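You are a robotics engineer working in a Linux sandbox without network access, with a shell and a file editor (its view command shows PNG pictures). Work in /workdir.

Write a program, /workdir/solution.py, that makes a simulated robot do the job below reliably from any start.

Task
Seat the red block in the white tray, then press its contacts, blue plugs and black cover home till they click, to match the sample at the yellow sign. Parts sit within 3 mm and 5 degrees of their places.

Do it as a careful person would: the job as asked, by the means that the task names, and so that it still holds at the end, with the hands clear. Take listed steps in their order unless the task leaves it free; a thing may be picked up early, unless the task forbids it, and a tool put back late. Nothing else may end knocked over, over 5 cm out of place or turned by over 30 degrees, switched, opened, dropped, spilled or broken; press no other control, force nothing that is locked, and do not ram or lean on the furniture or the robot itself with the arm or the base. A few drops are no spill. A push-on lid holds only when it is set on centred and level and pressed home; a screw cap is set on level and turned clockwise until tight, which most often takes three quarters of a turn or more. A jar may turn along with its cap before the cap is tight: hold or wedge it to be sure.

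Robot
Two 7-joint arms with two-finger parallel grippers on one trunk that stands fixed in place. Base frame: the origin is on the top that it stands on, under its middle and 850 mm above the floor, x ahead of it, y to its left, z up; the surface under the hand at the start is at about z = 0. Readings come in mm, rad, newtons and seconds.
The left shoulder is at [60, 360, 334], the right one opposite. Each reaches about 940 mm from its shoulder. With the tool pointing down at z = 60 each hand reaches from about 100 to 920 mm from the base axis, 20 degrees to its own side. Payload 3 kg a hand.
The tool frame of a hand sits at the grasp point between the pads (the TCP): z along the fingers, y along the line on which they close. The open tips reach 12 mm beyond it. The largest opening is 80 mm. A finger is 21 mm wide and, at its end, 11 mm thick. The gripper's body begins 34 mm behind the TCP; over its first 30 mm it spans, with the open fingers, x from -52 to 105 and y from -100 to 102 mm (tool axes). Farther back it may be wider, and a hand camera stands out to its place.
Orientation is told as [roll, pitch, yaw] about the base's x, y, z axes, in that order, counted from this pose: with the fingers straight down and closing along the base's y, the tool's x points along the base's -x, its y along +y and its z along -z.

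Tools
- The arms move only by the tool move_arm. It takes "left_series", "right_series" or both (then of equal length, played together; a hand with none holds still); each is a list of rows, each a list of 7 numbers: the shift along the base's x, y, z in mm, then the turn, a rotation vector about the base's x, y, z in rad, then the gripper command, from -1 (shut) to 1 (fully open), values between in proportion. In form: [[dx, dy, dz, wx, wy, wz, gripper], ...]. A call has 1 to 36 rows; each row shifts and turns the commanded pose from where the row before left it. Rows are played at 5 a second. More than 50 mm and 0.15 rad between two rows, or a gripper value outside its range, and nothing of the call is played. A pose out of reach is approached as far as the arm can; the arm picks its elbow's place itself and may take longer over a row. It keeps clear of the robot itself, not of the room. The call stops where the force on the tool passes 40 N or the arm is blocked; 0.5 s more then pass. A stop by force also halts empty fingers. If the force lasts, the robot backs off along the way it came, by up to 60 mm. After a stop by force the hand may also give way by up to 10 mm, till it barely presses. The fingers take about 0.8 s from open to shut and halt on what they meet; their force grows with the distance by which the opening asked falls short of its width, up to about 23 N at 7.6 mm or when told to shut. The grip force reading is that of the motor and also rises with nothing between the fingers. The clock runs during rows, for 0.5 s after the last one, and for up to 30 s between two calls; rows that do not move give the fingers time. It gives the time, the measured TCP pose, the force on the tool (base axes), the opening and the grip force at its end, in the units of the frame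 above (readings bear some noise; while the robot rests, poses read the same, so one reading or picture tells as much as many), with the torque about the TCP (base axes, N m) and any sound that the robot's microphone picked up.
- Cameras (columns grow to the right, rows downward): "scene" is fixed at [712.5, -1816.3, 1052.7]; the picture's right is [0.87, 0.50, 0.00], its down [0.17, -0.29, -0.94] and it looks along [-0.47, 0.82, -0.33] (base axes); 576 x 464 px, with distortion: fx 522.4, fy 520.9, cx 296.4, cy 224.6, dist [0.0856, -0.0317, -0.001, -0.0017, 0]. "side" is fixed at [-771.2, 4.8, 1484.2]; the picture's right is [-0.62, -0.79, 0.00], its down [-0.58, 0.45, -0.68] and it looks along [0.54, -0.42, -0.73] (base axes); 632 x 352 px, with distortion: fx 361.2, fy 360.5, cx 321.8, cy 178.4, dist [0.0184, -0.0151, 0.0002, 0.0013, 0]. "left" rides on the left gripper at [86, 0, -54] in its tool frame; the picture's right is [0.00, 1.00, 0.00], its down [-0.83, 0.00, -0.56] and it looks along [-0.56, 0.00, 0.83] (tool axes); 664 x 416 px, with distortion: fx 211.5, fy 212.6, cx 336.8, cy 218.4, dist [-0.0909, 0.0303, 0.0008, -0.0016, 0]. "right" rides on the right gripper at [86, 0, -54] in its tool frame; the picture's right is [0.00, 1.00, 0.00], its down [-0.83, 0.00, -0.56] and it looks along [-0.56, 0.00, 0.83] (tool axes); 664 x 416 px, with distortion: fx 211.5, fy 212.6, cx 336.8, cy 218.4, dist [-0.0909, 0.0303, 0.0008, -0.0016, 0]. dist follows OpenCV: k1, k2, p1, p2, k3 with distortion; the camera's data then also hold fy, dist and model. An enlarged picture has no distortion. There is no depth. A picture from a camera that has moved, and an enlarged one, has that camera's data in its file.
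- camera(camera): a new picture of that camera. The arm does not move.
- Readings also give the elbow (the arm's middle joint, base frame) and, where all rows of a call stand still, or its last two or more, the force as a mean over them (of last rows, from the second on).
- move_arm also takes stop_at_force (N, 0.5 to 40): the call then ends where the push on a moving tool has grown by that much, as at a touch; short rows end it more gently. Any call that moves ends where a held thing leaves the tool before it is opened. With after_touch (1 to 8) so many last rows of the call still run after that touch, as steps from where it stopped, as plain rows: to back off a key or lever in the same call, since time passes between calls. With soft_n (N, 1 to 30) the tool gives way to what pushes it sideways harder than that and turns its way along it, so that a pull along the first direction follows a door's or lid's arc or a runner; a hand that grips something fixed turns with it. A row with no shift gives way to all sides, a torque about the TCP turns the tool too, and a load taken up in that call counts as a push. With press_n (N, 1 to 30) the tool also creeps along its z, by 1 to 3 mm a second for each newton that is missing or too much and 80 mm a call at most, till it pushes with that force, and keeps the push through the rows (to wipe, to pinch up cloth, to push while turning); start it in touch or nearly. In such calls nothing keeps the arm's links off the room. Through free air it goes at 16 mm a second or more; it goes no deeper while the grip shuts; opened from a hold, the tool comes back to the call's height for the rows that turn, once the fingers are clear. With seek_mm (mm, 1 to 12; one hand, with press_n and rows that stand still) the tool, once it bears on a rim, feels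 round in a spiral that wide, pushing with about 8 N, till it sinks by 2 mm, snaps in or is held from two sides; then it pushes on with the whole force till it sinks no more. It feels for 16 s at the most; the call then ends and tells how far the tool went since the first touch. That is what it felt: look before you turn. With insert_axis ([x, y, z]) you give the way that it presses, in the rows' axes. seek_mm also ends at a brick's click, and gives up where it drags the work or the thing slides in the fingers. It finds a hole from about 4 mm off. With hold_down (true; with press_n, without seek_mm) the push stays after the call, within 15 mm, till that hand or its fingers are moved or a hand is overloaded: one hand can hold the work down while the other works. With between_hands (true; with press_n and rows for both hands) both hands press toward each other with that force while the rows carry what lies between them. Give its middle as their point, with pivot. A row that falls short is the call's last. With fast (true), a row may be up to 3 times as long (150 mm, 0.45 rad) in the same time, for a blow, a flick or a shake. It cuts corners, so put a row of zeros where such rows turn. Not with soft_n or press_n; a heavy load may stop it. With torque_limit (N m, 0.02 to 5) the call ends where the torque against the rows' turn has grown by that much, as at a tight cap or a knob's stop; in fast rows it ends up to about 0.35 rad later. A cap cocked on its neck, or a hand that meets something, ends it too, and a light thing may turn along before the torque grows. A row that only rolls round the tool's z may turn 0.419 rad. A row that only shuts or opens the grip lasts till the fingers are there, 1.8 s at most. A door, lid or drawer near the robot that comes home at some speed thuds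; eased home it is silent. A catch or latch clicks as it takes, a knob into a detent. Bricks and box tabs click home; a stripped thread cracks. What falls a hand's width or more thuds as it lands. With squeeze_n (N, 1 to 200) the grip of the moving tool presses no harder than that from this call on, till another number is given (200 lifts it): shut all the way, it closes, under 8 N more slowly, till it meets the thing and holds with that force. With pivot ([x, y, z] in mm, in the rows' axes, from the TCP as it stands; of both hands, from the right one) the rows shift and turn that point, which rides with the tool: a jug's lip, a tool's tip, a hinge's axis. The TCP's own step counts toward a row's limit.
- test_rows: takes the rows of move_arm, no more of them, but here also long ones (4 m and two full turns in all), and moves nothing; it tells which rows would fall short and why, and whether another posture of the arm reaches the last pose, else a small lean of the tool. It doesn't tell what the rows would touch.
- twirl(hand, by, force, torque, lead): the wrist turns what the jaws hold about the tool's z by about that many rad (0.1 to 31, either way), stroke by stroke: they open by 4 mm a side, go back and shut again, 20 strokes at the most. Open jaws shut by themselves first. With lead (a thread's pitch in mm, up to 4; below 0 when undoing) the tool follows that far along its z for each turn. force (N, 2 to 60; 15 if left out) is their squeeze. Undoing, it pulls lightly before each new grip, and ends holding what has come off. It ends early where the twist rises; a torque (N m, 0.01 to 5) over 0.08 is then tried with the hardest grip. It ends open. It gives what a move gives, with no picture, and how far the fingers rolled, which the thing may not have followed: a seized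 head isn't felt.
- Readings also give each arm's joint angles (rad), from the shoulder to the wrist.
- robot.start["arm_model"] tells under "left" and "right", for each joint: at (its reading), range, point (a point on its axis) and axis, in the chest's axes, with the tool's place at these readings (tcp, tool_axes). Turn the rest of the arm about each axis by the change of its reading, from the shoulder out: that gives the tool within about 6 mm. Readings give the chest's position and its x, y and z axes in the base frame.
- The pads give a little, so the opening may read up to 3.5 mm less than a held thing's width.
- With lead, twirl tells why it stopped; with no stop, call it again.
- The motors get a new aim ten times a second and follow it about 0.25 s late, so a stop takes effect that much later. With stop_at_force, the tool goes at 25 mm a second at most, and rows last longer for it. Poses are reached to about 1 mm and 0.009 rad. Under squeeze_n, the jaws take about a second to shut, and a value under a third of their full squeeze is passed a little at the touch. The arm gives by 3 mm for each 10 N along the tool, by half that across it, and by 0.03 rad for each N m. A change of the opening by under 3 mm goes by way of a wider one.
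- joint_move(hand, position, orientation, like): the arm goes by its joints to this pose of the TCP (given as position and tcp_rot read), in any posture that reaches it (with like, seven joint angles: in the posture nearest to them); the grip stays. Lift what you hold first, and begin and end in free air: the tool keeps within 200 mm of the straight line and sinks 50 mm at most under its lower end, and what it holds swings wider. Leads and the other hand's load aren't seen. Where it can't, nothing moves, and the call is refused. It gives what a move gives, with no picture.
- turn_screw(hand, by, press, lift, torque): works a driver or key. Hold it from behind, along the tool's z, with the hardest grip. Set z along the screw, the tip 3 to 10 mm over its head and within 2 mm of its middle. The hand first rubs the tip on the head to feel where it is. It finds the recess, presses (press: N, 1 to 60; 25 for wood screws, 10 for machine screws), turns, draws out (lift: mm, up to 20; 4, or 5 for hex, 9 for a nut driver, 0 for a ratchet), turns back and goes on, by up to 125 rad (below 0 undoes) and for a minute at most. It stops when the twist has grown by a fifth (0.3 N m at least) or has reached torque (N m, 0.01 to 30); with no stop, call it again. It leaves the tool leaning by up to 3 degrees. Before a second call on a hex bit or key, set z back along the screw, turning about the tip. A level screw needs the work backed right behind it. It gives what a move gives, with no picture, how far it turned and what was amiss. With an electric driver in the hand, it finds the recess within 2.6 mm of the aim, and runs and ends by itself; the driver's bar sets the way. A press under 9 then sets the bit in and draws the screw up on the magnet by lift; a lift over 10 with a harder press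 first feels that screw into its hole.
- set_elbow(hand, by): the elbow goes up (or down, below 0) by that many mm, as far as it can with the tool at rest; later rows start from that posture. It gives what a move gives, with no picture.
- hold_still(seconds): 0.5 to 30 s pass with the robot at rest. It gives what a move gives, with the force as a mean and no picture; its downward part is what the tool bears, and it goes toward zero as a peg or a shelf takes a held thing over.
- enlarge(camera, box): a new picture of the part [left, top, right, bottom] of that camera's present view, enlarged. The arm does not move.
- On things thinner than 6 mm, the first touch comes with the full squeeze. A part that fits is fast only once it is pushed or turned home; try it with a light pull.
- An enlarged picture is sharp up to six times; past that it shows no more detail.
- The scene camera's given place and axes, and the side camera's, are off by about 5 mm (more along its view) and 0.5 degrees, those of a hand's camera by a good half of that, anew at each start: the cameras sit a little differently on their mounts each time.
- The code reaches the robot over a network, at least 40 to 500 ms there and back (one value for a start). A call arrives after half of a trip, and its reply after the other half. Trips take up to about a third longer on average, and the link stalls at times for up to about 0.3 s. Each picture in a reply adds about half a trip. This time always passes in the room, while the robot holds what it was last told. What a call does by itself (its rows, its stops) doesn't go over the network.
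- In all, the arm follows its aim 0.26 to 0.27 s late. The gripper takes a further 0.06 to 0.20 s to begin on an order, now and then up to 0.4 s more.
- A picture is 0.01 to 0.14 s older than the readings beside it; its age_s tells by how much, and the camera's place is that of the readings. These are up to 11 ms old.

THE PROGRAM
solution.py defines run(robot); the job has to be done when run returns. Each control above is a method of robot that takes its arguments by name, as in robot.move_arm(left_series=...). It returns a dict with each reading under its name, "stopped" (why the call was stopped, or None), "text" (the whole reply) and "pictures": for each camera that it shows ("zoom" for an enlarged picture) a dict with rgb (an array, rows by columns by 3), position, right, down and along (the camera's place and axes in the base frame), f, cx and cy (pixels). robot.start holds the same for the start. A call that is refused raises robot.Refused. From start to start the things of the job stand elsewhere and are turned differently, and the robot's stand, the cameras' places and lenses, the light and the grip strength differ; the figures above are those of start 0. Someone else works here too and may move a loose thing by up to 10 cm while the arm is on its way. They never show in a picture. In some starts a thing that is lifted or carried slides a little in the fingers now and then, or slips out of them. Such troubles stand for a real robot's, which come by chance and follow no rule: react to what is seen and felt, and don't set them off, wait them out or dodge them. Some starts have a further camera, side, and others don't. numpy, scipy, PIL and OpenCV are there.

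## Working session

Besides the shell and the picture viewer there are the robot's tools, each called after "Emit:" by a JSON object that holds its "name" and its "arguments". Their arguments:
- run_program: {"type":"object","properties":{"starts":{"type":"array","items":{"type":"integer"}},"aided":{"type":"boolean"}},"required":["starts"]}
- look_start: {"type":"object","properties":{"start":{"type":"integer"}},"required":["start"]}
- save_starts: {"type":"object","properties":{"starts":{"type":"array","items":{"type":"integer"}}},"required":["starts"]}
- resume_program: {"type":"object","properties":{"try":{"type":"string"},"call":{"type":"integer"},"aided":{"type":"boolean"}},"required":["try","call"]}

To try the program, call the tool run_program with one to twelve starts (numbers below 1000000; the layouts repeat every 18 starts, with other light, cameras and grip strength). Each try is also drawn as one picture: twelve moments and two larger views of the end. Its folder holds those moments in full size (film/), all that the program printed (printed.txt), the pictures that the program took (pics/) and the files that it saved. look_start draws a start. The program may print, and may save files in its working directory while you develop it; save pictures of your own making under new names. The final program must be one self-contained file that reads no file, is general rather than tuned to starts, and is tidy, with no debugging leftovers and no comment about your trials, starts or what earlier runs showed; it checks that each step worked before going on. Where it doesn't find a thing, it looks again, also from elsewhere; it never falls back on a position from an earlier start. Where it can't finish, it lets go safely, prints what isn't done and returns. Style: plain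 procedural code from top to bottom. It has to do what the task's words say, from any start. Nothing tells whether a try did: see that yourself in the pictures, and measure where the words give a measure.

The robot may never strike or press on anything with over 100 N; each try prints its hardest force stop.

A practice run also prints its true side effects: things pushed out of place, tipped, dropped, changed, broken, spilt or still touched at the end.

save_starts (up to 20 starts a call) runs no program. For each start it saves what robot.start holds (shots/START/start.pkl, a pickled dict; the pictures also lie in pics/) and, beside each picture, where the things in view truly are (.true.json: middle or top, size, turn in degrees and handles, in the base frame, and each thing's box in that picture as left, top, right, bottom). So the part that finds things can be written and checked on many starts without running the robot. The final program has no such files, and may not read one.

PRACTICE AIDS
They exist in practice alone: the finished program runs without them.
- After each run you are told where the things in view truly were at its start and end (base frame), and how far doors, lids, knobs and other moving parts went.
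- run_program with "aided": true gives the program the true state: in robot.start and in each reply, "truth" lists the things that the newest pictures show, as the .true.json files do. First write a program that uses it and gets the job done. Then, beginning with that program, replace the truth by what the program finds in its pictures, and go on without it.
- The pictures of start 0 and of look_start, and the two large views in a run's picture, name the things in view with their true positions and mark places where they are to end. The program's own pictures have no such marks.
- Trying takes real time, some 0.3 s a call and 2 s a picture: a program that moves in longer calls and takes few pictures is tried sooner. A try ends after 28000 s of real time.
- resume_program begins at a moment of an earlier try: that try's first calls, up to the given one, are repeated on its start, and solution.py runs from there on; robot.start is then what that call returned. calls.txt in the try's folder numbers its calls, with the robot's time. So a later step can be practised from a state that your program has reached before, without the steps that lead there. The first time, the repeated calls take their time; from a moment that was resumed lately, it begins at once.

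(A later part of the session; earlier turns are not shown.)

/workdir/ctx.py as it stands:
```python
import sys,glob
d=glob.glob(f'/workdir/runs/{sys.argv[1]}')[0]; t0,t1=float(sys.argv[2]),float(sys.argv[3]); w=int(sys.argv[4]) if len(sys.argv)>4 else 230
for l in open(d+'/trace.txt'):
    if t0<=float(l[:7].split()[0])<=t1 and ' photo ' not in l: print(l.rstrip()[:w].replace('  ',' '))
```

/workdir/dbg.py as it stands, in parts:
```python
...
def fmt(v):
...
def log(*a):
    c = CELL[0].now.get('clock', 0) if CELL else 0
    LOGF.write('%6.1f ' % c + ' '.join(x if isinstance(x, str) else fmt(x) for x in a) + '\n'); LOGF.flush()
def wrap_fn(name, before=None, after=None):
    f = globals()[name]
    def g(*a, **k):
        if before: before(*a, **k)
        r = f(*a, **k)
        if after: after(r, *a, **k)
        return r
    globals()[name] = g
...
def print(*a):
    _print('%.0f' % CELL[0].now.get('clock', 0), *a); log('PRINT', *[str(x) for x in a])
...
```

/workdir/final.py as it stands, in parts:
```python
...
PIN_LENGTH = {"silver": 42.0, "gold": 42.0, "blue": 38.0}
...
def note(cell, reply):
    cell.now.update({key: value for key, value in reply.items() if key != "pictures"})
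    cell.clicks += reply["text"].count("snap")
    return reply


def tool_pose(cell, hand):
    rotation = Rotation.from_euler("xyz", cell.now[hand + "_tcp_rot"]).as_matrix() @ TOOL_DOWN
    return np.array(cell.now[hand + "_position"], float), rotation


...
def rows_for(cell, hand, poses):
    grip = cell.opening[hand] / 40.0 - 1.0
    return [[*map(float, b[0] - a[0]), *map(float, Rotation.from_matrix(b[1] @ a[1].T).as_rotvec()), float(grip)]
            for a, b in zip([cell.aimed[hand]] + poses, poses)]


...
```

Emit:
{"name": "run_program", "arguments": {"starts": [7001,7002,7003,7004,7005,7006,7007,7008,7010,7012,7014,7017], "aided": false}}

```text
start 7001: the program ran to its end; ended at 443 s after 267 calls; force stops 0; side effects: none; picture: runs/041_start7001/film.png
truly, at the start (base frame, mm): white tray middle [477.0, -71.0, 12.0], turned 135.0 degrees; red block middle [632.0, -219.0, 12.0], turned -179.0 degrees; silver contact middle [485.0, -210.0, 21.0], turned -84.0 degrees; gold contact middle [386.0, -201.0, 21.0], turned -110.0 degrees; silver contact middle [473.0, -159.0, 21.0], turned 44.0 degrees; silver contact middle [340.0, -159.0, 21.0], turned -148.0 degrees; silver contact middle [421.0, -112.0, 21.0], turned 25.0 degrees; gold contact middle [385.0, -76.0, 21.0], turned 132.0 degrees; black cover middle [378.0, 21.0, 10.0], turned -146.0 degrees; hopper lid middle [539.0, -540.0, 140.0], turned to -0.0 degrees (shut 0.0, open 112.0); backlight button middle [653.0, -526.0, 34.0], slid to -0.0 (shut 0.0, open 4.0); bent pin middle [419.0, -627.0, 110.0], turned 45.0 degrees; straight pin middle [415.0, -638.0, 110.0], turned 100.0 degrees; straight pin middle [423.0, -642.0, 110.0], turned 73.0 degrees; straight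 pin middle [434.0, -652.0, 110.0], turned -177.0 degrees; straight pin middle [408.0, -643.0, 110.0], turned 100.0 degrees
truly, at the end (base frame, mm): white tray middle [477.0, -71.0, 12.0], turned 135.0 degrees; red block middle [477.0, -70.0, 27.0], turned 136.0 degrees; silver contact middle [459.0, -70.0, 44.0], turned -40.0 degrees; gold contact middle [494.0, -70.0, 44.0], turned -125.0 degrees; silver contact middle [512.0, -87.0, 44.0], turned 26.0 degrees; blue plug middle [459.0, -35.0, 42.0], turned -41.0 degrees; blue plug middle [495.0, -105.0, 42.0], turned -22.0 degrees; silver contact middle [477.0, -88.0, 44.0], turned 139.0 degrees; silver contact middle [476.0, -52.0, 44.0], turned 103.0 degrees; gold contact middle [441.0, -53.0, 44.0], turned -139.0 degrees; black cover middle [477.0, -70.0, 40.0], turned -44.0 degrees; hopper lid middle [539.0, -540.0, 140.0], turned to -0.0 degrees (shut 0.0, open 112.0); backlight button middle [653.0, -526.0, 34.0], slid to -0.0 (shut 0.0, open 4.0)
truly, parts that move: hopper lid turns from 0 (shut) to 112 (open) degrees: -0 at the start, -0 to -0 on the way, -0 at the end; backlight button slides from 0 (shut) to 4 (open) mm: -0 at the start, -0 to -0 on the way, -0 at the end
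Done.

start 7002: the program ran to its end; ended at 505 s after 292 calls; force stops 0; side effects: none; picture: runs/041_start7002/film.png
truly, at the start (base frame, mm): white tray middle [415.0, 71.0, 12.0], turned -27.0 degrees; red block middle [563.0, -60.0, 12.0], turned -141.0 degrees; silver contact middle [505.0, -178.0, 21.0], turned 174.0 degrees; gold contact middle [323.0, -94.0, 21.0], turned 111.0 degrees; silver contact middle [414.0, -81.0, 25.0], turned 135.0 degrees; silver contact middle [478.0, -161.0, 21.0], turned 143.0 degrees; silver contact middle [401.0, -129.0, 21.0], turned 100.0 degrees; black cover middle [306.0, 226.0, 10.0], turned -55.0 degrees; hopper lid middle [539.0, -470.0, 140.0], turned to -0.0 degrees (shut 0.0, open 112.0); backlight button middle [653.0, -455.0, 34.0], slid to -0.0 (shut 0.0, open 4.0); contact rack middle [357.0, -25.0, 10.0], turned 135.0 degrees
truly, at the end (base frame, mm): white tray middle [415.0, 71.0, 12.0], turned -27.0 degrees; red block middle [415.0, 71.0, 27.0], turned -27.0 degrees; silver contact middle [421.0, 54.0, 44.0], turned -137.0 degrees; gold contact middle [399.0, 66.0, 44.0], turned 126.0 degrees; silver contact middle [410.0, 88.0, 44.0], turned 63.0 degrees; blue plug middle [443.0, 43.0, 42.0], turned -95.0 degrees; blue plug middle [388.0, 99.0, 42.0], turned 53.0 degrees; silver contact middle [376.0, 77.0, 44.0], turned 178.0 degrees; silver contact middle [432.0, 77.0, 44.0], turned 88.0 degrees; gold contact middle [454.0, 65.0, 44.0], turned -16.0 degrees; black cover middle [415.0, 71.0, 40.0], turned -27.0 degrees; hopper lid middle [539.0, -470.0, 140.0], turned to -0.0 degrees (shut 0.0, open 112.0); backlight button middle [653.0, -455.0, 34.0], slid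 to -0.0 (shut 0.0, open 4.0)
truly, parts that move: hopper lid turns from 0 (shut) to 112 (open) degrees: -0 at the start, -0 to -0 on the way, -0 at the end; backlight button slides from 0 (shut) to 4 (open) mm: -0 at the start, -0 to -0 on the way, -0 at the end
looking: the arm was stopped on its way
Done.

start 7003: the program ran to its end; ended at 430 s after 285 calls; force stops 0; side effects: none; picture: runs/041_start7003/film.png
truly, at the start (base frame, mm): white tray middle [491.0, -1.0, 12.0], turned 114.0 degrees; red block middle [571.0, -137.0, 12.0], turned -131.0 degrees; silver contact middle [436.0, -154.0, 21.0], turned -136.0 degrees; gold contact middle [388.0, 56.0, 21.0], turned -79.0 degrees; silver contact middle [283.0, -126.0, 21.0], turned 35.0 degrees; blue plug middle [264.0, 0.0, 19.0], turned -1.0 degrees; blue plug middle [218.0, -68.0, 19.0], turned 19.0 degrees; silver contact middle [379.0, -122.0, 21.0], turned 56.0 degrees; silver contact middle [310.0, -26.0, 21.0], turned 38.0 degrees; gold contact middle [331.0, 66.0, 21.0], turned -34.0 degrees; black cover middle [332.0, 140.0, 10.0], turned -135.0 degrees; hopper lid middle [539.0, -470.0, 140.0], turned to -0.0 degrees (shut 0.0, open 112.0); backlight button middle [653.0, -455.0, 34.0], slid to -0.0 (shut 0.0, open 4.0); contact rack middle [357.0, -25.0, 10.0], turned 135.0 degrees
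truly, at the end (base frame, mm): white tray middle [491.0, -1.0, 12.0], turned 114.0 degrees; red block middle [491.0, -1.0, 27.0], turned 114.0 degrees; silver contact middle [518.0, -29.0, 44.0], turned -154.0 degrees; gold contact middle [465.0, 28.0, 44.0], turned -72.0 degrees; silver contact middle [475.0, 6.0, 44.0], turned 88.0 degrees; blue plug middle [487.0, 39.0, 42.0], turned -21.0 degrees; blue plug middle [496.0, -40.0, 42.0], turned -17.0 degrees; silver contact middle [498.0, 16.0, 44.0], turned 66.0 degrees; silver contact middle [485.0, -17.0, 44.0], turned 13.0 degrees; gold contact middle [508.0, -7.0, 44.0], turned -54.0 degrees; black cover middle [491.0, -1.0, 40.0], turned -65.0 degrees; hopper lid middle [539.0, -470.0, 140.0], turned to -0.0 degrees (shut 0.0, open 112.0); backlight button middle [653.0, -455.0, 34.0], slid to -0.0 (shut 0.0, open 4.0)
truly, parts that move: hopper lid turns from 0 (shut) to 112 (open) degrees: -0 at the start, -0 to -0 on the way, -0 at the end; backlight button slides from 0 (shut) to 4 (open) mm: -0 at the start, -0 to -0 on the way, -0 at the end
Done.

start 7004: the program ran to its end; ended at 461 s after 296 calls; force stops 0; side effects: none; picture: runs/041_start7004/film.png
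truly, at the start (base frame, mm): white tray middle [450.0, 45.0, 12.0], turned -54.0 degrees; red block middle [592.0, -177.0, 12.0], turned -95.0 degrees; silver contact middle [528.0, -90.0, 21.0], turned -160.0 degrees; gold contact middle [356.0, -89.0, 21.0], turned 135.0 degrees; silver contact middle [364.0, 23.0, 21.0], turned 28.0 degrees; silver contact middle [447.0, -168.0, 21.0], turned -50.0 degrees; silver contact middle [407.0, -145.0, 21.0], turned -12.0 degrees; black cover middle [336.0, 127.0, 10.0], turned -133.0 degrees; hopper lid middle [539.0, -470.0, 140.0], turned to -0.0 degrees (shut 0.0, open 112.0); backlight button middle [653.0, -455.0, 34.0], slid to -0.0 (shut 0.0, open 4.0); straight pin middle [451.0, -572.0, 110.0], turned 21.0 degrees; straight pin middle [439.0, -568.0, 110.0], turned 63.0 degrees; straight pin middle [434.0, -581.0, 110.0], turned -177.0 degrees; straight pin middle [434.0, -584.0, 110.0], turned -180.0 degrees; contact rack middle [357.0, -25.0, 10.0], turned 135.0 degrees
truly, at the end (base frame, mm): white tray middle [450.0, 45.0, 12.0], turned -54.0 degrees; red block middle [450.0, 45.0, 27.0], turned -54.0 degrees; silver contact middle [447.0, 27.0, 44.0], turned -126.0 degrees; gold contact middle [482.0, 22.0, 44.0], turned -146.0 degrees; silver contact middle [418.0, 68.0, 44.0], turned 31.0 degrees; blue plug middle [438.0, 83.0, 42.0], turned 173.0 degrees; blue plug middle [462.0, 7.0, 42.0], turned -110.0 degrees; silver contact middle [453.0, 62.0, 44.0], turned -126.0 degrees; silver contact middle [467.0, 42.0, 44.0], turned -53.0 degrees; gold contact middle [432.0, 48.0, 44.0], turned 152.0 degrees; black cover middle [450.0, 45.0, 40.0], turned -55.0 degrees; hopper lid middle [539.0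, -470.0, 140.0], turned to -0.0 degrees (shut 0.0, open 112.0); backlight button middle [653.0, -455.0, 34.0], slid to -0.0 (shut 0.0, open 4.0)
truly, parts that move: hopper lid turns from 0 (shut) to 112 (open) degrees: -0 at the start, -0 to -0 on the way, -0 at the end; backlight button slides from 0 (shut) to 4 (open) mm: -0 at the start, -0 to -0 on the way, -0 at the end
cover: it did not go over the pins
Done.

start 7005: the program ran to its end; ended at 462 s after 283 calls; force stops 0; side effects: none; picture: runs/041_start7005/film.png
truly, at the start (base frame, mm): white tray middle [448.0, 63.0, 12.0], turned 141.0 degrees; red block middle [569.0, -93.0, 12.0], turned 81.0 degrees; silver contact middle [371.0, -142.0, 21.0], turned 174.0 degrees; gold contact middle [504.0, -35.0, 21.0], turned -54.0 degrees; silver contact middle [454.0, -44.0, 21.0], turned -135.0 degrees; blue plug middle [290.0, 56.0, 19.0], turned -87.0 degrees; blue plug middle [333.0, 198.0, 19.0], turned 163.0 degrees; silver contact middle [407.0, -162.0, 21.0], turned 88.0 degrees; silver contact middle [222.0, -30.0, 21.0], turned -116.0 degrees; gold contact middle [373.0, -80.0, 24.0], turned -155.0 degrees; black cover middle [348.0, 129.0, 10.0], turned -135.0 degrees; hopper lid middle [539.0, -470.0, 140.0], turned to -0.0 degrees (shut 0.0, open 112.0); contact rack middle [397.0, -72.0, 10.0], turned 138.0 degrees; backlight button middle [653.0, -455.0, 34.0], slid to -0.0 (shut 0.0, open 4.0)
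truly, at the end (base frame, mm): white tray middle [448.0, 63.0, 12.0], turned 141.0 degrees; red block middle [448.0, 63.0, 27.0], turned 142.0 degrees; silver contact middle [446.0, 81.0, 44.0], turned -148.0 degrees; gold contact middle [466.0, 66.0, 44.0], turned 26.0 degrees; silver contact middle [431.0, 61.0, 44.0], turned -128.0 degrees; blue plug middle [426.0, 96.0, 42.0], turned -138.0 degrees; blue plug middle [470.0, 30.0, 42.0], turned 125.0 degrees; silver contact middle [450.0, 46.0, 44.0], turned 20.0 degrees; silver contact middle [485.0, 50.0, 44.0], turned -139.0 degrees; gold contact middle [411.0, 77.0, 44.0], turned -145.0 degrees; black cover middle [448.0, 63.0, 40.0], turned -38.0 degrees; hopper lid middle [539.0, -470.0, 140.0], turned to -0.0 degrees (shut 0.0, open 112.0); backlight button middle [653.0, -455.0, 34.0], slid to -0.0 (shut 0.0, open 4.0)
truly, parts that move: hopper lid turns from 0 (shut) to 112 (open) degrees: -0 at the start, -0 to -0 on the way, -0 at the end; backlight button slides from 0 (shut) to 4 (open) mm: -0 at the start, -0 to -0 on the way, -0 at the end
Done.

start 7006: the program ran to its end; ended at 560 s after 288 calls; force stops 0; side effects: none; picture: runs/041_start7006/film.png
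truly, at the start (base frame, mm): white tray middle [350.0, -232.0, 12.0], turned 167.0 degrees; red block middle [346.0, -447.0, 12.0], turned 77.0 degrees; silver contact middle [250.0, -343.0, 21.0], turned -62.0 degrees; silver contact middle [394.0, -351.0, 21.0], turned -26.0 degrees; blue plug middle [194.0, -92.0, 19.0], turned 66.0 degrees; silver contact middle [183.0, -163.0, 6.0], turned -94.0 degrees; gold contact middle [267.0, -115.0, 21.0], turned 86.0 degrees; black cover middle [362.0, -63.0, 10.0], turned 27.0 degrees; contact rack middle [235.0, -170.0, 10.0], turned 90.0 degrees
truly, at the end (base frame, mm): white tray middle [350.0, -232.0, 12.0], turned 167.0 degrees; red block middle [351.0, -233.0, 27.0], turned 167.0 degrees; silver contact middle [336.0, -242.0, 44.0], turned 15.0 degrees; gold contact middle [366.0, -223.0, 44.0], turned 104.0 degrees; silver contact middle [360.0, -247.0, 44.0], turned -54.0 degrees; blue plug middle [317.0, -212.0, 42.0], turned 111.0 degrees; blue plug middle [385.0, -253.0, 42.0], turned 109.0 degrees; silver contact middle [390.0, -228.0, 44.0], turned 159.0 degrees; silver contact middle [341.0, -218.0, 44.0], turned 29.0 degrees; gold contact middle [311.0, -237.0, 44.0], turned 72.0 degrees; black cover middle [351.0, -233.0, 40.0], turned -12.0 degrees; hand press ram middle [470.0, 820.0, 153.0], slid to 0.0 (shut 0.0, open 22.0)
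truly, parts that move: steel stud slides from 0 (shut) to 6 (open) mm: 0 at the start, 0 to 0 on the way, 0 at the end; hand press ram slides from 0 (shut) to 22 (open) mm: 0 at the start, 0 to 0 on the way, 0 at the end
Done.

start 7007: the program ran to its end; ended at 468 s after 282 calls; force stops 0; side effects: none; picture: runs/041_start7007/film.png
truly, at the start (base frame, mm): white tray middle [465.0, 61.0, 12.0], turned 132.0 degrees; red block middle [574.0, -87.0, 12.0], turned 4.0 degrees; silver contact middle [358.0, -185.0, 21.0], turned 128.0 degrees; gold contact middle [392.0, 32.0, 21.0], turned -87.0 degrees; silver contact middle [438.0, -13.0, 21.0], turned -102.0 degrees; blue plug middle [254.0, -81.0, 19.0], turned -124.0 degrees; silver contact middle [300.0, -79.0, 21.0], turned 57.0 degrees; silver contact middle [377.0, -134.0, 21.0], turned -173.0 degrees; gold contact middle [357.0, 56.0, 21.0], turned -123.0 degrees; black cover middle [343.0, 138.0, 10.0], turned -124.0 degrees; hopper lid middle [539.0, -470.0, 140.0], turned to -0.0 degrees (shut 0.0, open 112.0); backlight button middle [653.0, -455.0, 34.0], slid to -0.0 (shut 0.0, open 4.0); bent pin middle [419.0, -556.0, 110.0], turned 45.0 degrees; straight pin middle [451.0, -572.0, 110.0], turned 21.0 degrees; straight pin middle [439.0, -568.0, 110.0], turned 63.0 degrees; contact rack middle [357.0, -25.0, 10.0], turned 135.0 degrees
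truly, at the end (base frame, mm): white tray middle [465.0, 61.0, 12.0], turned 132.0 degrees; red block middle [465.0, 61.0, 27.0], turned 132.0 degrees; silver contact middle [500.0, 42.0, 44.0], turned 142.0 degrees; gold contact middle [483.0, 60.0, 44.0], turned 13.0 degrees; silver contact middle [465.0, 44.0, 44.0], turned -121.0 degrees; blue plug middle [481.0, 25.0, 42.0], turned 158.0 degrees; blue plug middle [450.0, 98.0, 42.0], turned 84.0 degrees; silver contact middle [448.0, 62.0, 44.0], turned 39.0 degrees; silver contact middle [466.0, 79.0, 44.0], turned -149.0 degrees; gold contact middle [431.0, 81.0, 44.0], turned -126.0 degrees; black cover middle [465.0, 61.0, 40.0], turned -48.0 degrees; hopper lid middle [539.0, -470.0, 140.0], turned to -0.0 degrees (shut 0.0, open 112.0); backlight button middle [653.0, -455.0, 34.0], slid to -0.0 (shut 0.0, open 4.0)
truly, parts that move: hopper lid turns from 0 (shut) to 112 (open) degrees: -0 at the start, -0 to -0 on the way, -0 at the end; backlight button slides from 0 (shut) to 4 (open) mm: -0 at the start, -0 to -0 on the way, -0 at the end
Done.

start 7008: the program ran to its end; ended at 522 s after 285 calls; force stops 0; side effects: none; picture: runs/041_start7008/film.png
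truly, at the start (base frame, mm): white tray middle [434.0, 26.0, 12.0], turned 134.0 degrees; red block middle [558.0, -118.0, 12.0], turned -121.0 degrees; silver contact middle [432.0, -179.0, 21.0], turned -151.0 degrees; silver contact middle [244.0, -97.0, 21.0], turned 31.0 degrees; silver contact middle [356.0, -174.0, 21.0], turned 145.0 degrees; silver contact middle [516.0, -56.0, 21.0], turned -82.0 degrees; gold contact middle [334.0, -85.0, 21.0], turned 11.0 degrees; black cover middle [338.0, 121.0, 10.0], turned -125.0 degrees; hopper lid middle [539.0, -470.0, 140.0], turned to -0.0 degrees (shut 0.0, open 112.0); backlight button middle [653.0, -455.0, 34.0], slid to -0.0 (shut 0.0, open 4.0); contact rack middle [357.0, -25.0, 10.0], turned 135.0 degrees
truly, at the end (base frame, mm): white tray middle [434.0, 26.0, 12.0], turned 134.0 degrees; red block middle [434.0, 27.0, 27.0], turned 134.0 degrees; silver contact middle [434.0, 44.0, 44.0], turned -137.0 degrees; gold contact middle [452.0, 26.0, 44.0], turned -87.0 degrees; silver contact middle [434.0, 9.0, 44.0], turned -46.0 degrees; blue plug middle [417.0, 63.0, 42.0], turned 60.0 degrees; blue plug middle [451.0, -9.0, 42.0], turned 14.0 degrees; silver contact middle [416.0, 27.0, 44.0], turned 159.0 degrees; silver contact middle [469.0, 8.0, 44.0], turned -73.0 degrees; gold contact middle [399.0, 45.0, 44.0], turned 98.0 degrees; black cover middle [434.0, 27.0, 40.0], turned -46.0 degrees; hopper lid middle [539.0, -470.0, 140.0], turned to -0.0 degrees (shut 0.0, open 112.0); backlight button middle [653.0, -455.0, 34.0], slid to -0.0 (shut 0.0, open 4.0)
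truly, parts that move: hopper lid turns from 0 (shut) to 112 (open) degrees: -0 at the start, -0 to -0 on the way, -0 at the end; backlight button slides from 0 (shut) to 4 (open) mm: -0 at the start, -0 to -0 on the way, -0 at the end
Done.

start 7010: the program ran to its end; ended at 407 s after 267 calls; force stops 0; side effects: none; picture: runs/041_start7010/film.png
truly, at the start (base frame, mm): white tray middle [499.0, 71.0, 12.0], turned 135.0 degrees; red block middle [594.0, -57.0, 12.0], turned -81.0 degrees; silver contact middle [539.0, -159.0, 21.0], turned 14.0 degrees; gold contact middle [330.0, -106.0, 21.0], turned 122.0 degrees; silver contact middle [463.0, -120.0, 21.0], turned -15.0 degrees; blue plug middle [386.0, 120.0, 19.0], turned -151.0 degrees; blue plug middle [324.0, -16.0, 19.0], turned -74.0 degrees; silver contact middle [449.0, 22.0, 21.0], turned 10.0 degrees; silver contact middle [548.0, -118.0, 21.0], turned -48.0 degrees; gold contact middle [355.0, 100.0, 21.0], turned -110.0 degrees; black cover middle [350.0, 222.0, 10.0], turned 123.0 degrees; hopper lid middle [574.0, -434.0, 140.0], turned to -0.0 degrees (shut 0.0, open 112.0); contact rack middle [392.0, 11.0, 10.0], turned 135.0 degrees; backlight button middle [688.0, -420.0, 34.0], slid to -0.0 (shut 0.0, open 4.0); straight pin middle [469.0, -546.0, 110.0], turned -177.0 degrees; straight pin middle [469.0, -549.0, 110.0], turned -180.0 degrees
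truly, at the end (base frame, mm): white tray middle [499.0, 71.0, 12.0], turned 135.0 degrees; red block middle [499.0, 71.0, 27.0], turned 135.0 degrees; silver contact middle [499.0, 89.0, 44.0], turned 43.0 degrees; gold contact middle [517.0, 71.0, 44.0], turned -134.0 degrees; silver contact middle [499.0, 54.0, 44.0], turned -75.0 degrees; blue plug middle [482.0, 107.0, 42.0], turned 164.0 degrees; blue plug middle [517.0, 36.0, 42.0], turned -74.0 degrees; silver contact middle [481.0, 71.0, 44.0], turned 52.0 degrees; silver contact middle [534.0, 53.0, 44.0], turned -34.0 degrees; gold contact middle [464.0, 89.0, 44.0], turned -46.0 degrees; black cover middle [499.0, 71.0, 40.0], turned 135.0 degrees; hopper lid middle [574.0, -434.0, 140.0], turned to -0.0 degrees (shut 0.0, open 112.0); backlight button middle [688.0, -420.0, 34.0], slid to -0.0 (shut 0.0, open 4.0)
truly, parts that move: hopper lid turns from 0 (shut) to 112 (open) degrees: -0 at the start, -0 to -0 on the way, -0 at the end; backlight button slides from 0 (shut) to 4 (open) mm: -0 at the start, -0 to -0 on the way, -0 at the end
Done.

start 7012: the program ran to its end; ended at 578 s after 324 calls; force stops 0; side effects: none; picture: runs/041_start7012/film.png
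truly, at the start (base frame, mm): white tray middle [486.0, 23.0, 12.0], turned -143.0 degrees; red block middle [578.0, -119.0, 12.0], turned 100.0 degrees; silver contact middle [425.0, -163.0, 21.0], turned 67.0 degrees; gold contact middle [346.0, -13.0, 25.0], turned 135.0 degrees; silver contact middle [414.0, -81.0, 25.0], turned 135.0 degrees; blue plug middle [213.0, 66.0, 19.0], turned -165.0 degrees; blue plug middle [407.0, 55.0, 19.0], turned 84.0 degrees; silver contact middle [328.0, -112.0, 21.0], turned 160.0 degrees; silver contact middle [308.0, -50.0, 21.0], turned 41.0 degrees; gold contact middle [435.0, 79.0, 21.0], turned -137.0 degrees; black cover middle [363.0, 144.0, 10.0], turned -126.0 degrees; hopper lid middle [539.0, -470.0, 140.0], turned to -0.0 degrees (shut 0.0, open 112.0); backlight button middle [653.0, -455.0, 34.0], slid to -0.0 (shut 0.0, open 4.0); straight pin middle [451.0, -572.0, 110.0], turned 21.0 degrees; straight pin middle [439.0, -568.0, 110.0], turned 63.0 degrees; straight pin middle [434.0, -581.0, 110.0], turned -177.0 degrees
truly, at the end (base frame, mm): white tray middle [486.0, 23.0, 12.0], turned -143.0 degrees; red block middle [486.0, 23.0, 27.0], turned -143.0 degrees; silver contact middle [509.0, 55.0, 44.0], turned 92.0 degrees; gold contact middle [464.0, -10.0, 44.0], turned 97.0 degrees; silver contact middle [484.0, 5.0, 44.0], turned -173.0 degrees; blue plug middle [449.0, 10.0, 42.0], turned 156.0 degrees; blue plug middle [524.0, 35.0, 42.0], turned 45.0 degrees; silver contact middle [469.0, 25.0, 44.0], turned 107.0 degrees; silver contact middle [504.0, 20.0, 44.0], turned 110.0 degrees; gold contact middle [489.0, 40.0, 44.0], turned -130.0 degrees; black cover middle [486.0, 23.0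, 40.0], turned -143.0 degrees; hopper lid middle [539.0, -470.0, 140.0], turned to -0.0 degrees (shut 0.0, open 112.0); backlight button middle [653.0, -455.0, 34.0], slid to -0.0 (shut 0.0, open 4.0)
truly, parts that move: hopper lid turns from 0 (shut) to 112 (open) degrees: -0 at the start, -0 to -0 on the way, -0 at the end; backlight button slides from 0 (shut) to 4 (open) mm: -0 at the start, -0 to -0 on the way, -0 at the end
block: it slipped out of the fingers
block: it slipped out of the fingers
Done.

start 7014: the program ran to its end; ended at 418 s after 266 calls; force stops 0; side effects: none; picture: runs/041_start7014/film.png
truly, at the start (base frame, mm): white tray middle [467.0, 36.0, 12.0], turned 139.0 degrees; red block middle [542.0, -104.0, 12.0], turned -125.0 degrees; silver contact middle [383.0, -191.0, 21.0], turned 150.0 degrees; silver contact middle [437.0, -36.0, 21.0], turned 76.0 degrees; silver contact middle [463.0, -64.0, 21.0], turned -175.0 degrees; silver contact middle [346.0, -102.0, 21.0], turned -75.0 degrees; black cover middle [337.0, 160.0, 10.0], turned -166.0 degrees; hopper lid middle [539.0, -470.0, 140.0], turned to -0.0 degrees (shut 0.0, open 112.0); backlight button middle [653.0, -455.0, 34.0], slid to -0.0 (shut 0.0, open 4.0); bent pin middle [419.0, -556.0, 110.0], turned 45.0 degrees; straight pin middle [451.0, -572.0, 110.0], turned 21.0 degrees; straight pin middle [415.0, -567.0, 110.0], turned 100.0 degrees; straight pin middle [434.0, -581.0, 110.0], turned -177.0 degrees; straight pin middle [408.0, -572.0, 110.0], turned 100.0 degrees; straight pin middle [434.0, -584.0, 110.0], turned -180.0 degrees; straight pin middle [424.0, -592.0, 110.0], turned 158.0 degrees
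truly, at the end (base frame, mm): white tray middle [467.0, 36.0, 12.0], turned 139.0 degrees; red block middle [466.0, 36.0, 27.0], turned 139.0 degrees; silver contact middle [449.0, 35.0, 44.0], turned 169.0 degrees; gold contact middle [430.0, 51.0, 44.0], turned 50.0 degrees; silver contact middle [503.0, 21.0, 44.0], turned 94.0 degrees; blue plug middle [487.0, 2.0, 42.0], turned -66.0 degrees; blue plug middle [446.0, 70.0, 42.0], turned -67.0 degrees; silver contact middle [465.0, 54.0, 44.0], turned -75.0 degrees; silver contact middle [468.0, 19.0, 44.0], turned -146.0 degrees; gold contact middle [484.0, 37.0, 44.0], turned 63.0 degrees; black cover middle [466.0, 36.0, 40.0], turned 139.0 degrees; hopper lid middle [539.0, -470.0, 140.0], turned to -0.0 degrees (shut 0.0, open 112.0); backlight button middle [653.0, -455.0, 34.0], slid to -0.0 (shut 0.0, open 4.0)
truly, parts that move: hopper lid turns from 0 (shut) to 112 (open) degrees: -0 at the start, -0 to -0 on the way, -0 at the end; backlight button slides from 0 (shut) to 4 (open) mm: -0 at the start, -0 to -0 on the way, -0 at the end
Done.

start 7017: the program ran to its end; ended at 451 s after 281 calls; force stops 0; side effects: none; picture: runs/041_start7017/film.png
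truly, at the start (base frame, mm): white tray middle [456.0, 52.0, 12.0], turned 140.0 degrees; red block middle [578.0, -87.0, 12.0], turned -147.0 degrees; silver contact middle [461.0, -178.0, 21.0], turned -90.0 degrees; gold contact middle [289.0, -31.0, 6.0], turned 125.0 degrees; silver contact middle [545.0, -36.0, 21.0], turned 41.0 degrees; blue plug middle [319.0, -58.0, 19.0], turned -55.0 degrees; silver contact middle [391.0, -59.0, 25.0], turned 135.0 degrees; silver contact middle [322.0, 98.0, 21.0], turned -61.0 degrees; gold contact middle [483.0, -68.0, 21.0], turned -89.0 degrees; black cover middle [345.0, 172.0, 10.0], turned -59.0 degrees; hopper lid middle [539.0, -470.0, 140.0], turned to -0.0 degrees (shut 0.0, open 112.0); backlight button middle [653.0, -455.0, 34.0], slid to -0.0 (shut 0.0, open 4.0); bent pin middle [419.0, -556.0, 110.0], turned 45.0 degrees; straight pin middle [451.0, -572.0, 110.0], turned 21.0 degrees; straight pin middle [439.0, -568.0, 110.0], turned 63.0 degrees; straight pin middle [430.0, -572.0, 110.0], turned 72.0 degrees
truly, at the end (base frame, mm): white tray middle [456.0, 52.0, 12.0], turned 140.0 degrees; red block middle [456.0, 52.0, 27.0], turned 140.0 degrees; silver contact middle [458.0, 34.0, 44.0], turned -161.0 degrees; gold contact middle [420.0, 66.0, 44.0], turned 90.0 degrees; silver contact middle [455.0, 69.0, 44.0], turned 62.0 degrees; blue plug middle [436.0, 85.0, 42.0], turned -80.0 degrees; blue plug middle [477.0, 18.0, 42.0], turned 137.0 degrees; silver contact middle [493.0, 37.0, 44.0], turned 139.0 degrees; silver contact middle [438.0, 50.0, 44.0], turned 3.0 degrees; gold contact middle [474.0, 53.0, 44.0], turned 4.0 degrees; black cover middle [456.0, 52.0, 40.0], turned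 -40.0 degrees; hopper lid middle [539.0, -470.0, 140.0], turned to -0.0 degrees (shut 0.0, open 112.0); backlight button middle [653.0, -455.0, 34.0], slid to -0.0 (shut 0.0, open 4.0)
truly, parts that move: hopper lid turns from 0 (shut) to 112 (open) degrees: -0 at the start, -0 to -0 on the way, -0 at the end; backlight button slides from 0 (shut) to 4 (open) mm: -0 at the start, -0 to -0 on the way, -0 at the end
Done.
```

```bash
cd /workdir && ls runs/041_start7002 runs/041_start7002/film; head -75 runs/041_start7002/calls.txt | awk '{printf "%s | ", $0} NR%6==0 {print ""}'; cat y1.py; ls runs/041_start7002/pics | head -30
```

```text
runs/041_start7002:
calls.txt
film
film.png
pics
printed.txt
solution.py

runs/041_start7002/film:
00_0s.png
01_28s.png
02_53s.png
03_80s.png
04_124s.png
05_146s.png
06_185s.png
07_222s.png
08_278s.png
09_349s.png
10_412s.png
11_505s.png
1 3.5 s move_arm | 2 4.7 s move_arm | 3 4.9 s test_rows | 4 7.2 s move_arm | 5 7.4 s enlarge | 6 12.7 s test_rows | 
7 14.8 s move_arm | 8 15.1 s enlarge | 9 15.5 s test_rows | 10 21.7 s move_arm | 11 21.9 s enlarge | 12 22.3 s test_rows | 
13 25.8 s move_arm | 14 26.0 s enlarge | 15 26.4 s test_rows | 16 28.3 s move_arm | 17 28.5 s enlarge | 18 35.6 s set_elbow | 
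19 40.2 s move_arm | 20 40.4 s test_rows | 21 46.4 s move_arm | 22 46.6 s enlarge | 23 47.0 s test_rows | 24 53.2 s move_arm | 
25 53.4 s enlarge | 26 53.8 s test_rows | 27 57.3 s move_arm | 28 57.6 s enlarge | 29 58.0 s test_rows | 30 59.7 s move_arm | 
31 59.9 s enlarge | 32 69.0 s move_arm | 33 69.3 s test_rows | 34 74.2 s move_arm | 35 74.5 s enlarge | 36 74.9 s test_rows | 
37 77.0 s move_arm | 38 77.2 s enlarge | 39 77.6 s test_rows | 40 79.7 s move_arm | 41 79.9 s enlarge | 42 80.3 s test_rows | 
43 82.4 s move_arm | 44 82.7 s enlarge | 45 102.0 s test_rows | 46 104.5 s move_arm | 47 104.7 s enlarge | 48 105.2 s test_rows | 
49 106.9 s move_arm | 50 107.1 s test_rows | 51 108.7 s move_arm | 52 108.9 s enlarge | 53 109.3 s test_rows | 54 112.8 s move_arm | 
55 113.0 s enlarge | 56 114.6 s test_rows | 57 117.3 s move_arm | 58 117.6 s enlarge | 59 118.0 s test_rows | 60 119.3 s move_arm | 
61 119.5 s enlarge | 62 124.3 s test_rows | 63 126.2 s move_arm | 64 126.4 s enlarge | 65 129.1 s move_arm | 66 130.7 s move_arm | 
67 131.1 s test_rows | 68 136.1 s move_arm | 69 138.0 s move_arm | 70 138.2 s enlarge | 71 138.7 s test_rows | 72 141.0 s move_arm | 
73 141.2 s enlarge | 74 143.7 s move_arm | 75 146.1 s move_arm | from dev import *
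import json
def load_zoom(run,n,target=None):
    j=json.load(open(f'runs/{run}/pics/{n:03d}_zoom.json')); rgb=cv2.imread(f'runs/{run}/pics/{n:03d}_zoom.png')[...,::-1].astype(np.float32)
    given=camera_pose(j); sharp=j['f']/(np.linalg.norm(target-given[0]) if target is not None else 200)
    return dict(rgb=rgb,edges=edge_field(rgb,max(1.1,0.6*sharp)),f=j['f'],centre=np.array([j['cx'],j['cy']]),given=given,pose=given,screens=[],load=[],sharp=sharp)
if __name__=='__main__':
    R='035_start5004'
    P=[load_zoom(R,n) for n in (73,76)]
    c=P[0]['given'][0]
    blk=find_part(P,'block',np.array([430,100,0.]),200,z=15.0); print(blk)
    tray=shifted(blk,-15*EZ); centre=place(tray,[0,0,24])
    screens=boxes_of([('block',blk)])
    ims=[]
    for n in (90,94,97,100):
        pic=load_zoom(R,n,centre)
        t=find_part([pic],'tray',centre,90,screens=screens)
        print(n,t and (t[0],heading(t[1][:,0]),quality([pic],model_of('tray'),t,screens)))
        t0=fit([pic],model_of('tray'),tray,(5,5,0.5,.01,.01,5),(3,2,1,1,.7),screens); print('   from known',t0[0],heading(t0[1][:,0]),quality([pic],model_of('tray'),t0,screens),looks_like([pic],'tray',t0,screens),keyed([pic],'tray',t0)[1])
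        print('   guesses',[(round(float(s)),p[0].round(),round(heading(p[1][:,0]))) for s,p in part_guesses([pic],'tray',flat_pose(*centre[:2],0,0),90,10)][:4])
        ims.append(draw(pic,model_of('tray')(t or t0,None)))
    show(ims)
000_left.json
000_left.png
000_right.json
000_right.png
000_scene.json
000_scene.png
000_side.json
000_side.png
006_zoom.json
006_zoom.png
010_zoom.json
010_zoom.png
014_zoom.json
014_zoom.png
017_zoom.json
017_zoom.png
021_zoom.json
021_zoom.png
028_zoom.json
028_zoom.png
032_zoom.json
032_zoom.png
035_zoom.json
035_zoom.png
039_zoom.json
039_zoom.png
045_zoom.json
045_zoom.png
048_zoom.json
048_zoom.png
```

View /workdir/runs/041_start7002/film.png

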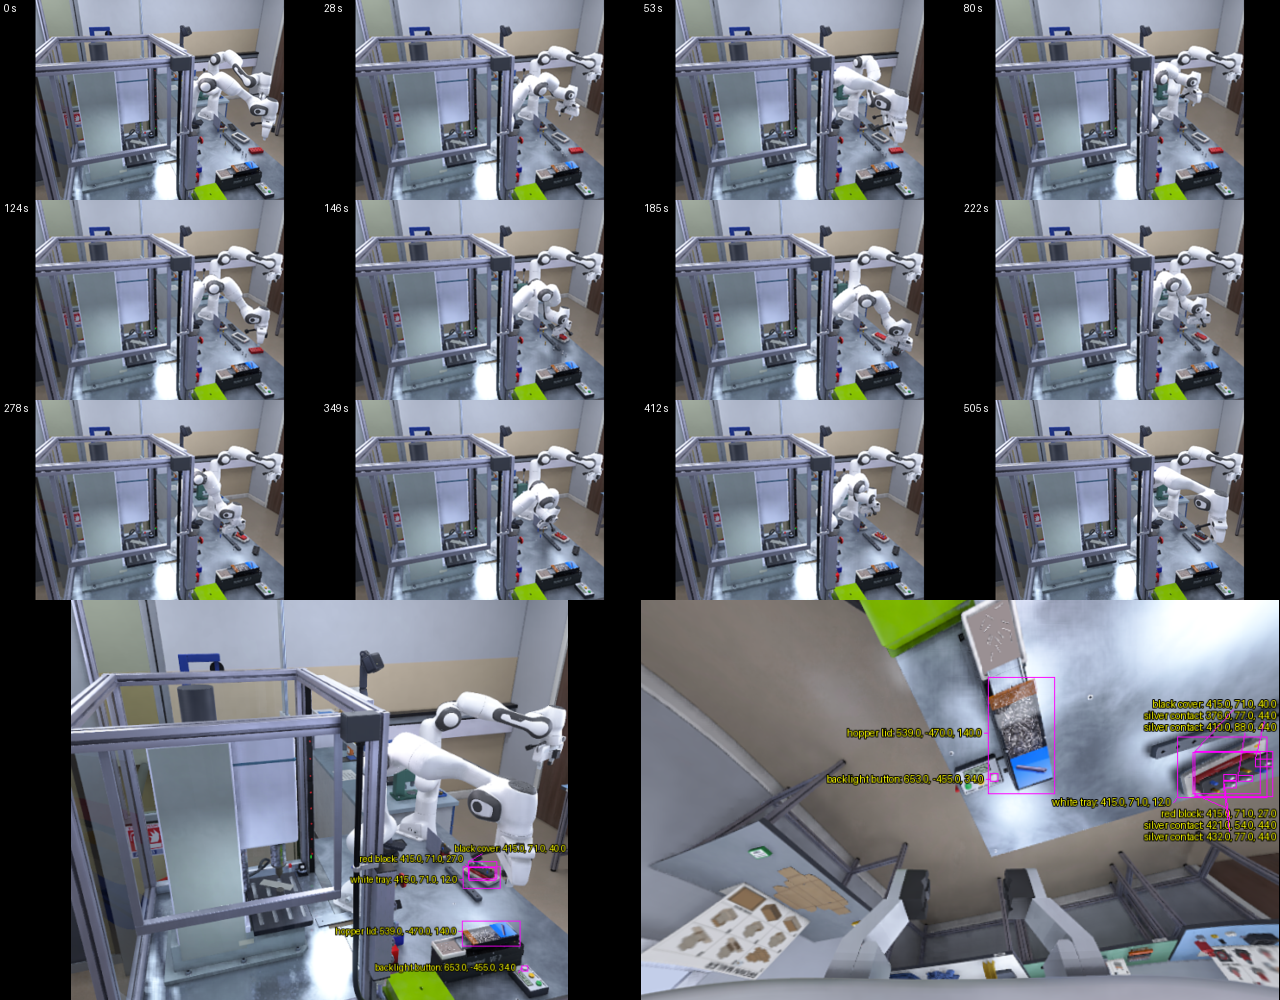

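```bash
cd /workdir && cp solution.py solution_041.py && cat > test_look.py <<'E'

def _txt(c, r):
    if r.get('stopped'): log('STOPPED', str(r['stopped']), r['text'].replace('\n', ' | ')[:1500])
wrap_fn('note', _txt)
def seat_block(cell): raise KeyboardInterrupt
_run0 = _run
def _run(robot):
    try: _run0(robot)
    except KeyboardInterrupt: pass
E
cat final.py dbg.py test_look.py > solution.py
```

```text
(no output)
```

Emit:
{"name": "run_program", "arguments": {"starts": [7002], "aided": true}}

```text
start 7002: the program ran to its end; ended at 111 s after 49 calls; force stops 0; side effects: none; picture: runs/042_start7002/film.png
truly, at the start (base frame, mm): white tray middle [415.0, 71.0, 12.0], turned -27.0 degrees; red block middle [563.0, -60.0, 12.0], turned -141.0 degrees; silver contact middle [505.0, -178.0, 21.0], turned 174.0 degrees; gold contact middle [323.0, -94.0, 21.0], turned 111.0 degrees; silver contact middle [414.0, -81.0, 25.0], turned 135.0 degrees; silver contact middle [478.0, -161.0, 21.0], turned 143.0 degrees; silver contact middle [401.0, -129.0, 21.0], turned 100.0 degrees; black cover middle [306.0, 226.0, 10.0], turned -55.0 degrees; hopper lid middle [539.0, -470.0, 140.0], turned to -0.0 degrees (shut 0.0, open 112.0); backlight button middle [653.0, -455.0, 34.0], slid to -0.0 (shut 0.0, open 4.0); contact rack middle [357.0, -25.0, 10.0], turned 135.0 degrees
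truly, at the end (base frame, mm): white tray middle [415.0, 71.0, 12.0], turned -27.0 degrees; red block middle [563.0, -60.0, 12.0], turned -141.0 degrees; silver contact middle [505.0, -178.0, 21.0], turned 174.0 degrees; gold contact middle [323.0, -94.0, 21.0], turned 111.0 degrees; silver contact middle [414.0, -81.0, 25.0], turned 135.0 degrees; blue plug middle [254.0, 2.0, 19.0], turned -114.0 degrees; blue plug middle [207.0, 88.0, 19.0], turned 80.0 degrees; silver contact middle [478.0, -161.0, 21.0], turned 143.0 degrees; silver contact middle [401.0, -129.0, 21.0], turned 100.0 degrees; gold contact middle [254.0, 98.0, 21.0], turned -19.0 degrees; black cover middle [306.0, 226.0, 10.0], turned -55.0 degrees; flared pin middle [1.0, 197.0, 3.0], turned 155.0 degrees; pressed parts dish middle [-18.0, 194.0, 4.0], turned 135.0 degrees; contact rack middle [357.0, -25.0, 10.0], turned 135.0 degrees
truly, parts that move: hopper lid turns from 0 (shut) to 112 (open) degrees: -0 at the start, -0 to -0 on the way, -0 at the end; backlight button slides from 0 (shut) to 4 (open) mm: -0 at the start, -0 to -0 on the way, -0 at the end
real 169 cpu 42 pics 15 clicks 0
```

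```bash
cd /workdir && cat > solution.py <<'E'
def run(robot):
    print(robot.start.get("stopped"))
    print(robot.start["text"][:1500])
E
python3 ctx.py 042_start7002 98 112 200
```

```text
 106.5  play r 9 <261.6 255.6 172.0|45.3 33.9 -0.2> err [0.7 1.2 1.2] F [ 0.1 -0.2 0.5] w 79.70 e-73 [ 219. -109. 467.]
 110.3  play r 12 <203.2 180.2 202.5|-35.0 0.2 0.3> err [-0.4 -1.5 -0.2] F [-0.1 0.4 1. ] w 79.70 e-19 [ 115. -226. 626.]
 110.3 find_part [pic13,pic14] sample <197.9 190.7 -0.4|135.1 -0.0 0.0> 0.75
 110.3 pattern [silver,gold,silver,blue,blue,silver,silver,gold]
```

Emit:
{"name": "resume_program", "arguments": {"try": "041_start7002", "call": 49, "aided": true}}

```text
start 7002: the program ran to its end; ended at 106 s after 0 calls; force stops 0; side effects: none; picture: runs/043_start7002/film.png
truly, at the start (base frame, mm): white tray middle [415.0, 71.0, 12.0], turned -27.0 degrees; red block middle [563.0, -60.0, 12.0], turned -141.0 degrees; silver contact middle [505.0, -178.0, 21.0], turned 174.0 degrees; gold contact middle [323.0, -94.0, 21.0], turned 111.0 degrees; silver contact middle [414.0, -81.0, 25.0], turned 135.0 degrees; silver contact middle [478.0, -161.0, 21.0], turned 143.0 degrees; silver contact middle [401.0, -129.0, 21.0], turned 100.0 degrees; black cover middle [306.0, 226.0, 10.0], turned -55.0 degrees; hopper lid middle [539.0, -470.0, 140.0], turned to -0.0 degrees (shut 0.0, open 112.0); backlight button middle [653.0, -455.0, 34.0], slid to -0.0 (shut 0.0, open 4.0); contact rack middle [357.0, -25.0, 10.0], turned 135.0 degrees
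truly, at the end (base frame, mm): white tray middle [415.0, 71.0, 12.0], turned -27.0 degrees; red block middle [563.0, -60.0, 12.0], turned -141.0 degrees; silver contact middle [505.0, -178.0, 21.0], turned 174.0 degrees; gold contact middle [323.0, -94.0, 21.0], turned 111.0 degrees; silver contact middle [414.0, -81.0, 25.0], turned 135.0 degrees; blue plug middle [254.0, 2.0, 19.0], turned -114.0 degrees; silver contact middle [478.0, -161.0, 21.0], turned 143.0 degrees; silver contact middle [401.0, -129.0, 21.0], turned 100.0 degrees; gold contact middle [254.0, 98.0, 21.0], turned -19.0 degrees; black cover middle [306.0, 226.0, 10.0], turned -55.0 degrees; flared pin middle [-18.0, 194.0, 3.0], turned -155.0 degrees; pressed parts dish middle [-18.0, 194.0, 4.0], turned 135.0 degrees; contact rack middle [357.0, -25.0, 10.0], turned 135.0 degrees; flared pin middle [-37.0, 192.0, 3.0], turned -105.0 degrees
truly, parts that move: hopper lid turns from 0 (shut) to 112 (open) degrees: -0 at the start, -0 to -0 on the way, -0 at the end; backlight button slides from 0 (shut) to 4 (open) mm: -0 at the start, -0 to -0 on the way, -0 at the end
stopped in row 6 (left hand): the arm was blocked (arm near the other arm); the commanded pose is now the measured one
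clock: 106.0
left_position: [564.5, 564.7, 418.7]
left_tcp_rot: [-0.002, 0.002, -0.4]
left_contact_force: [-0.1, 1.0, -0.2]
left_ft_torque: [0.03, 0.01, -0.01]
left_width: 80.1
left_grip_force: 0.0
left_joint angles: [-0.08, -0.058, -0.297, 1.908, -0.016, 1.29, -0.771]
left_elbow: [118.1, 386.2, 655.1]
right_position: [239.5, 228.4, 182.5]
right_tcp_rot: [-0.197, 0.333, 0.26]
right_contact_force: [1.1, -0.3, -0.6]
right_ft_torque: [-0.01, 0.0, -0.01]
right_width: 79.7
right_grip_force: 0.0
right_joint angles: [1.133, 0.574, 0.115, 1.604, 0.099, 1.319, 0.906]
right_elbow: [152.8, -138.2, 553.7]
right joints allow a turn about the tool's z of: [0.0, -5.061]
chest position: [-0.0, -0.0, 334.0]
chest axes: [[1.0, 0.0, 0.0], [0.0, 1.0, 0.0], [0.0, 0.0, 1.0]]
stops so far: 1
stopped in row 6 (left hand): the arm was blocked (arm near the other arm); the commanded pose is now the measured one
```

```bash
cd /workdir && cat > test_drop.py <<'E'

DROP = dict(n=0, seen=None, rng=None)
_rows_for = rows_for
_play0 = play
def play(cell, hand, poses, **o):
    if DROP['rng'] is None:
        DROP['rng'] = np.random.default_rng(int(cell.robot.start['pictures']['right']['rgb'].sum()))
    load = cell.load.get(hand)
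    if load is not None and load is not DROP['seen'] and len(poses) >= 3 and not o:
        DROP['seen'] = load
        p = 0.2 if load.name in PIN_LENGTH else 0.35
        if DROP['n'] < 3 and DROP['rng'].random() < p:
            DROP['n'] += 1
            k = int(DROP['rng'].integers(1, min(len(poses), 30)))
            rows = rows_for(cell, hand, poses)[:36]
            for r in rows[max(0, k - 2):k + 2]: r[6] = (load.width + 12) / 40 - 1
            rows.append([0, 0, 0, 0, 0, 0, -1.0])
            note(cell, cell.robot.move_arm(**{hand + '_series': rows[:36]}))
            cell.aimed[hand] = tool_pose(cell, hand)
            print('DROP', load.name, 'row', k, 'of', len(poses), fmt(poses[k][0]))
            return _play0(cell, hand, [cell.aimed[hand]])
    return _play0(cell, hand, poses, **o)
E
cat final.py dbg.py test_drop.py > solution.py
```

```text
(no output)
```

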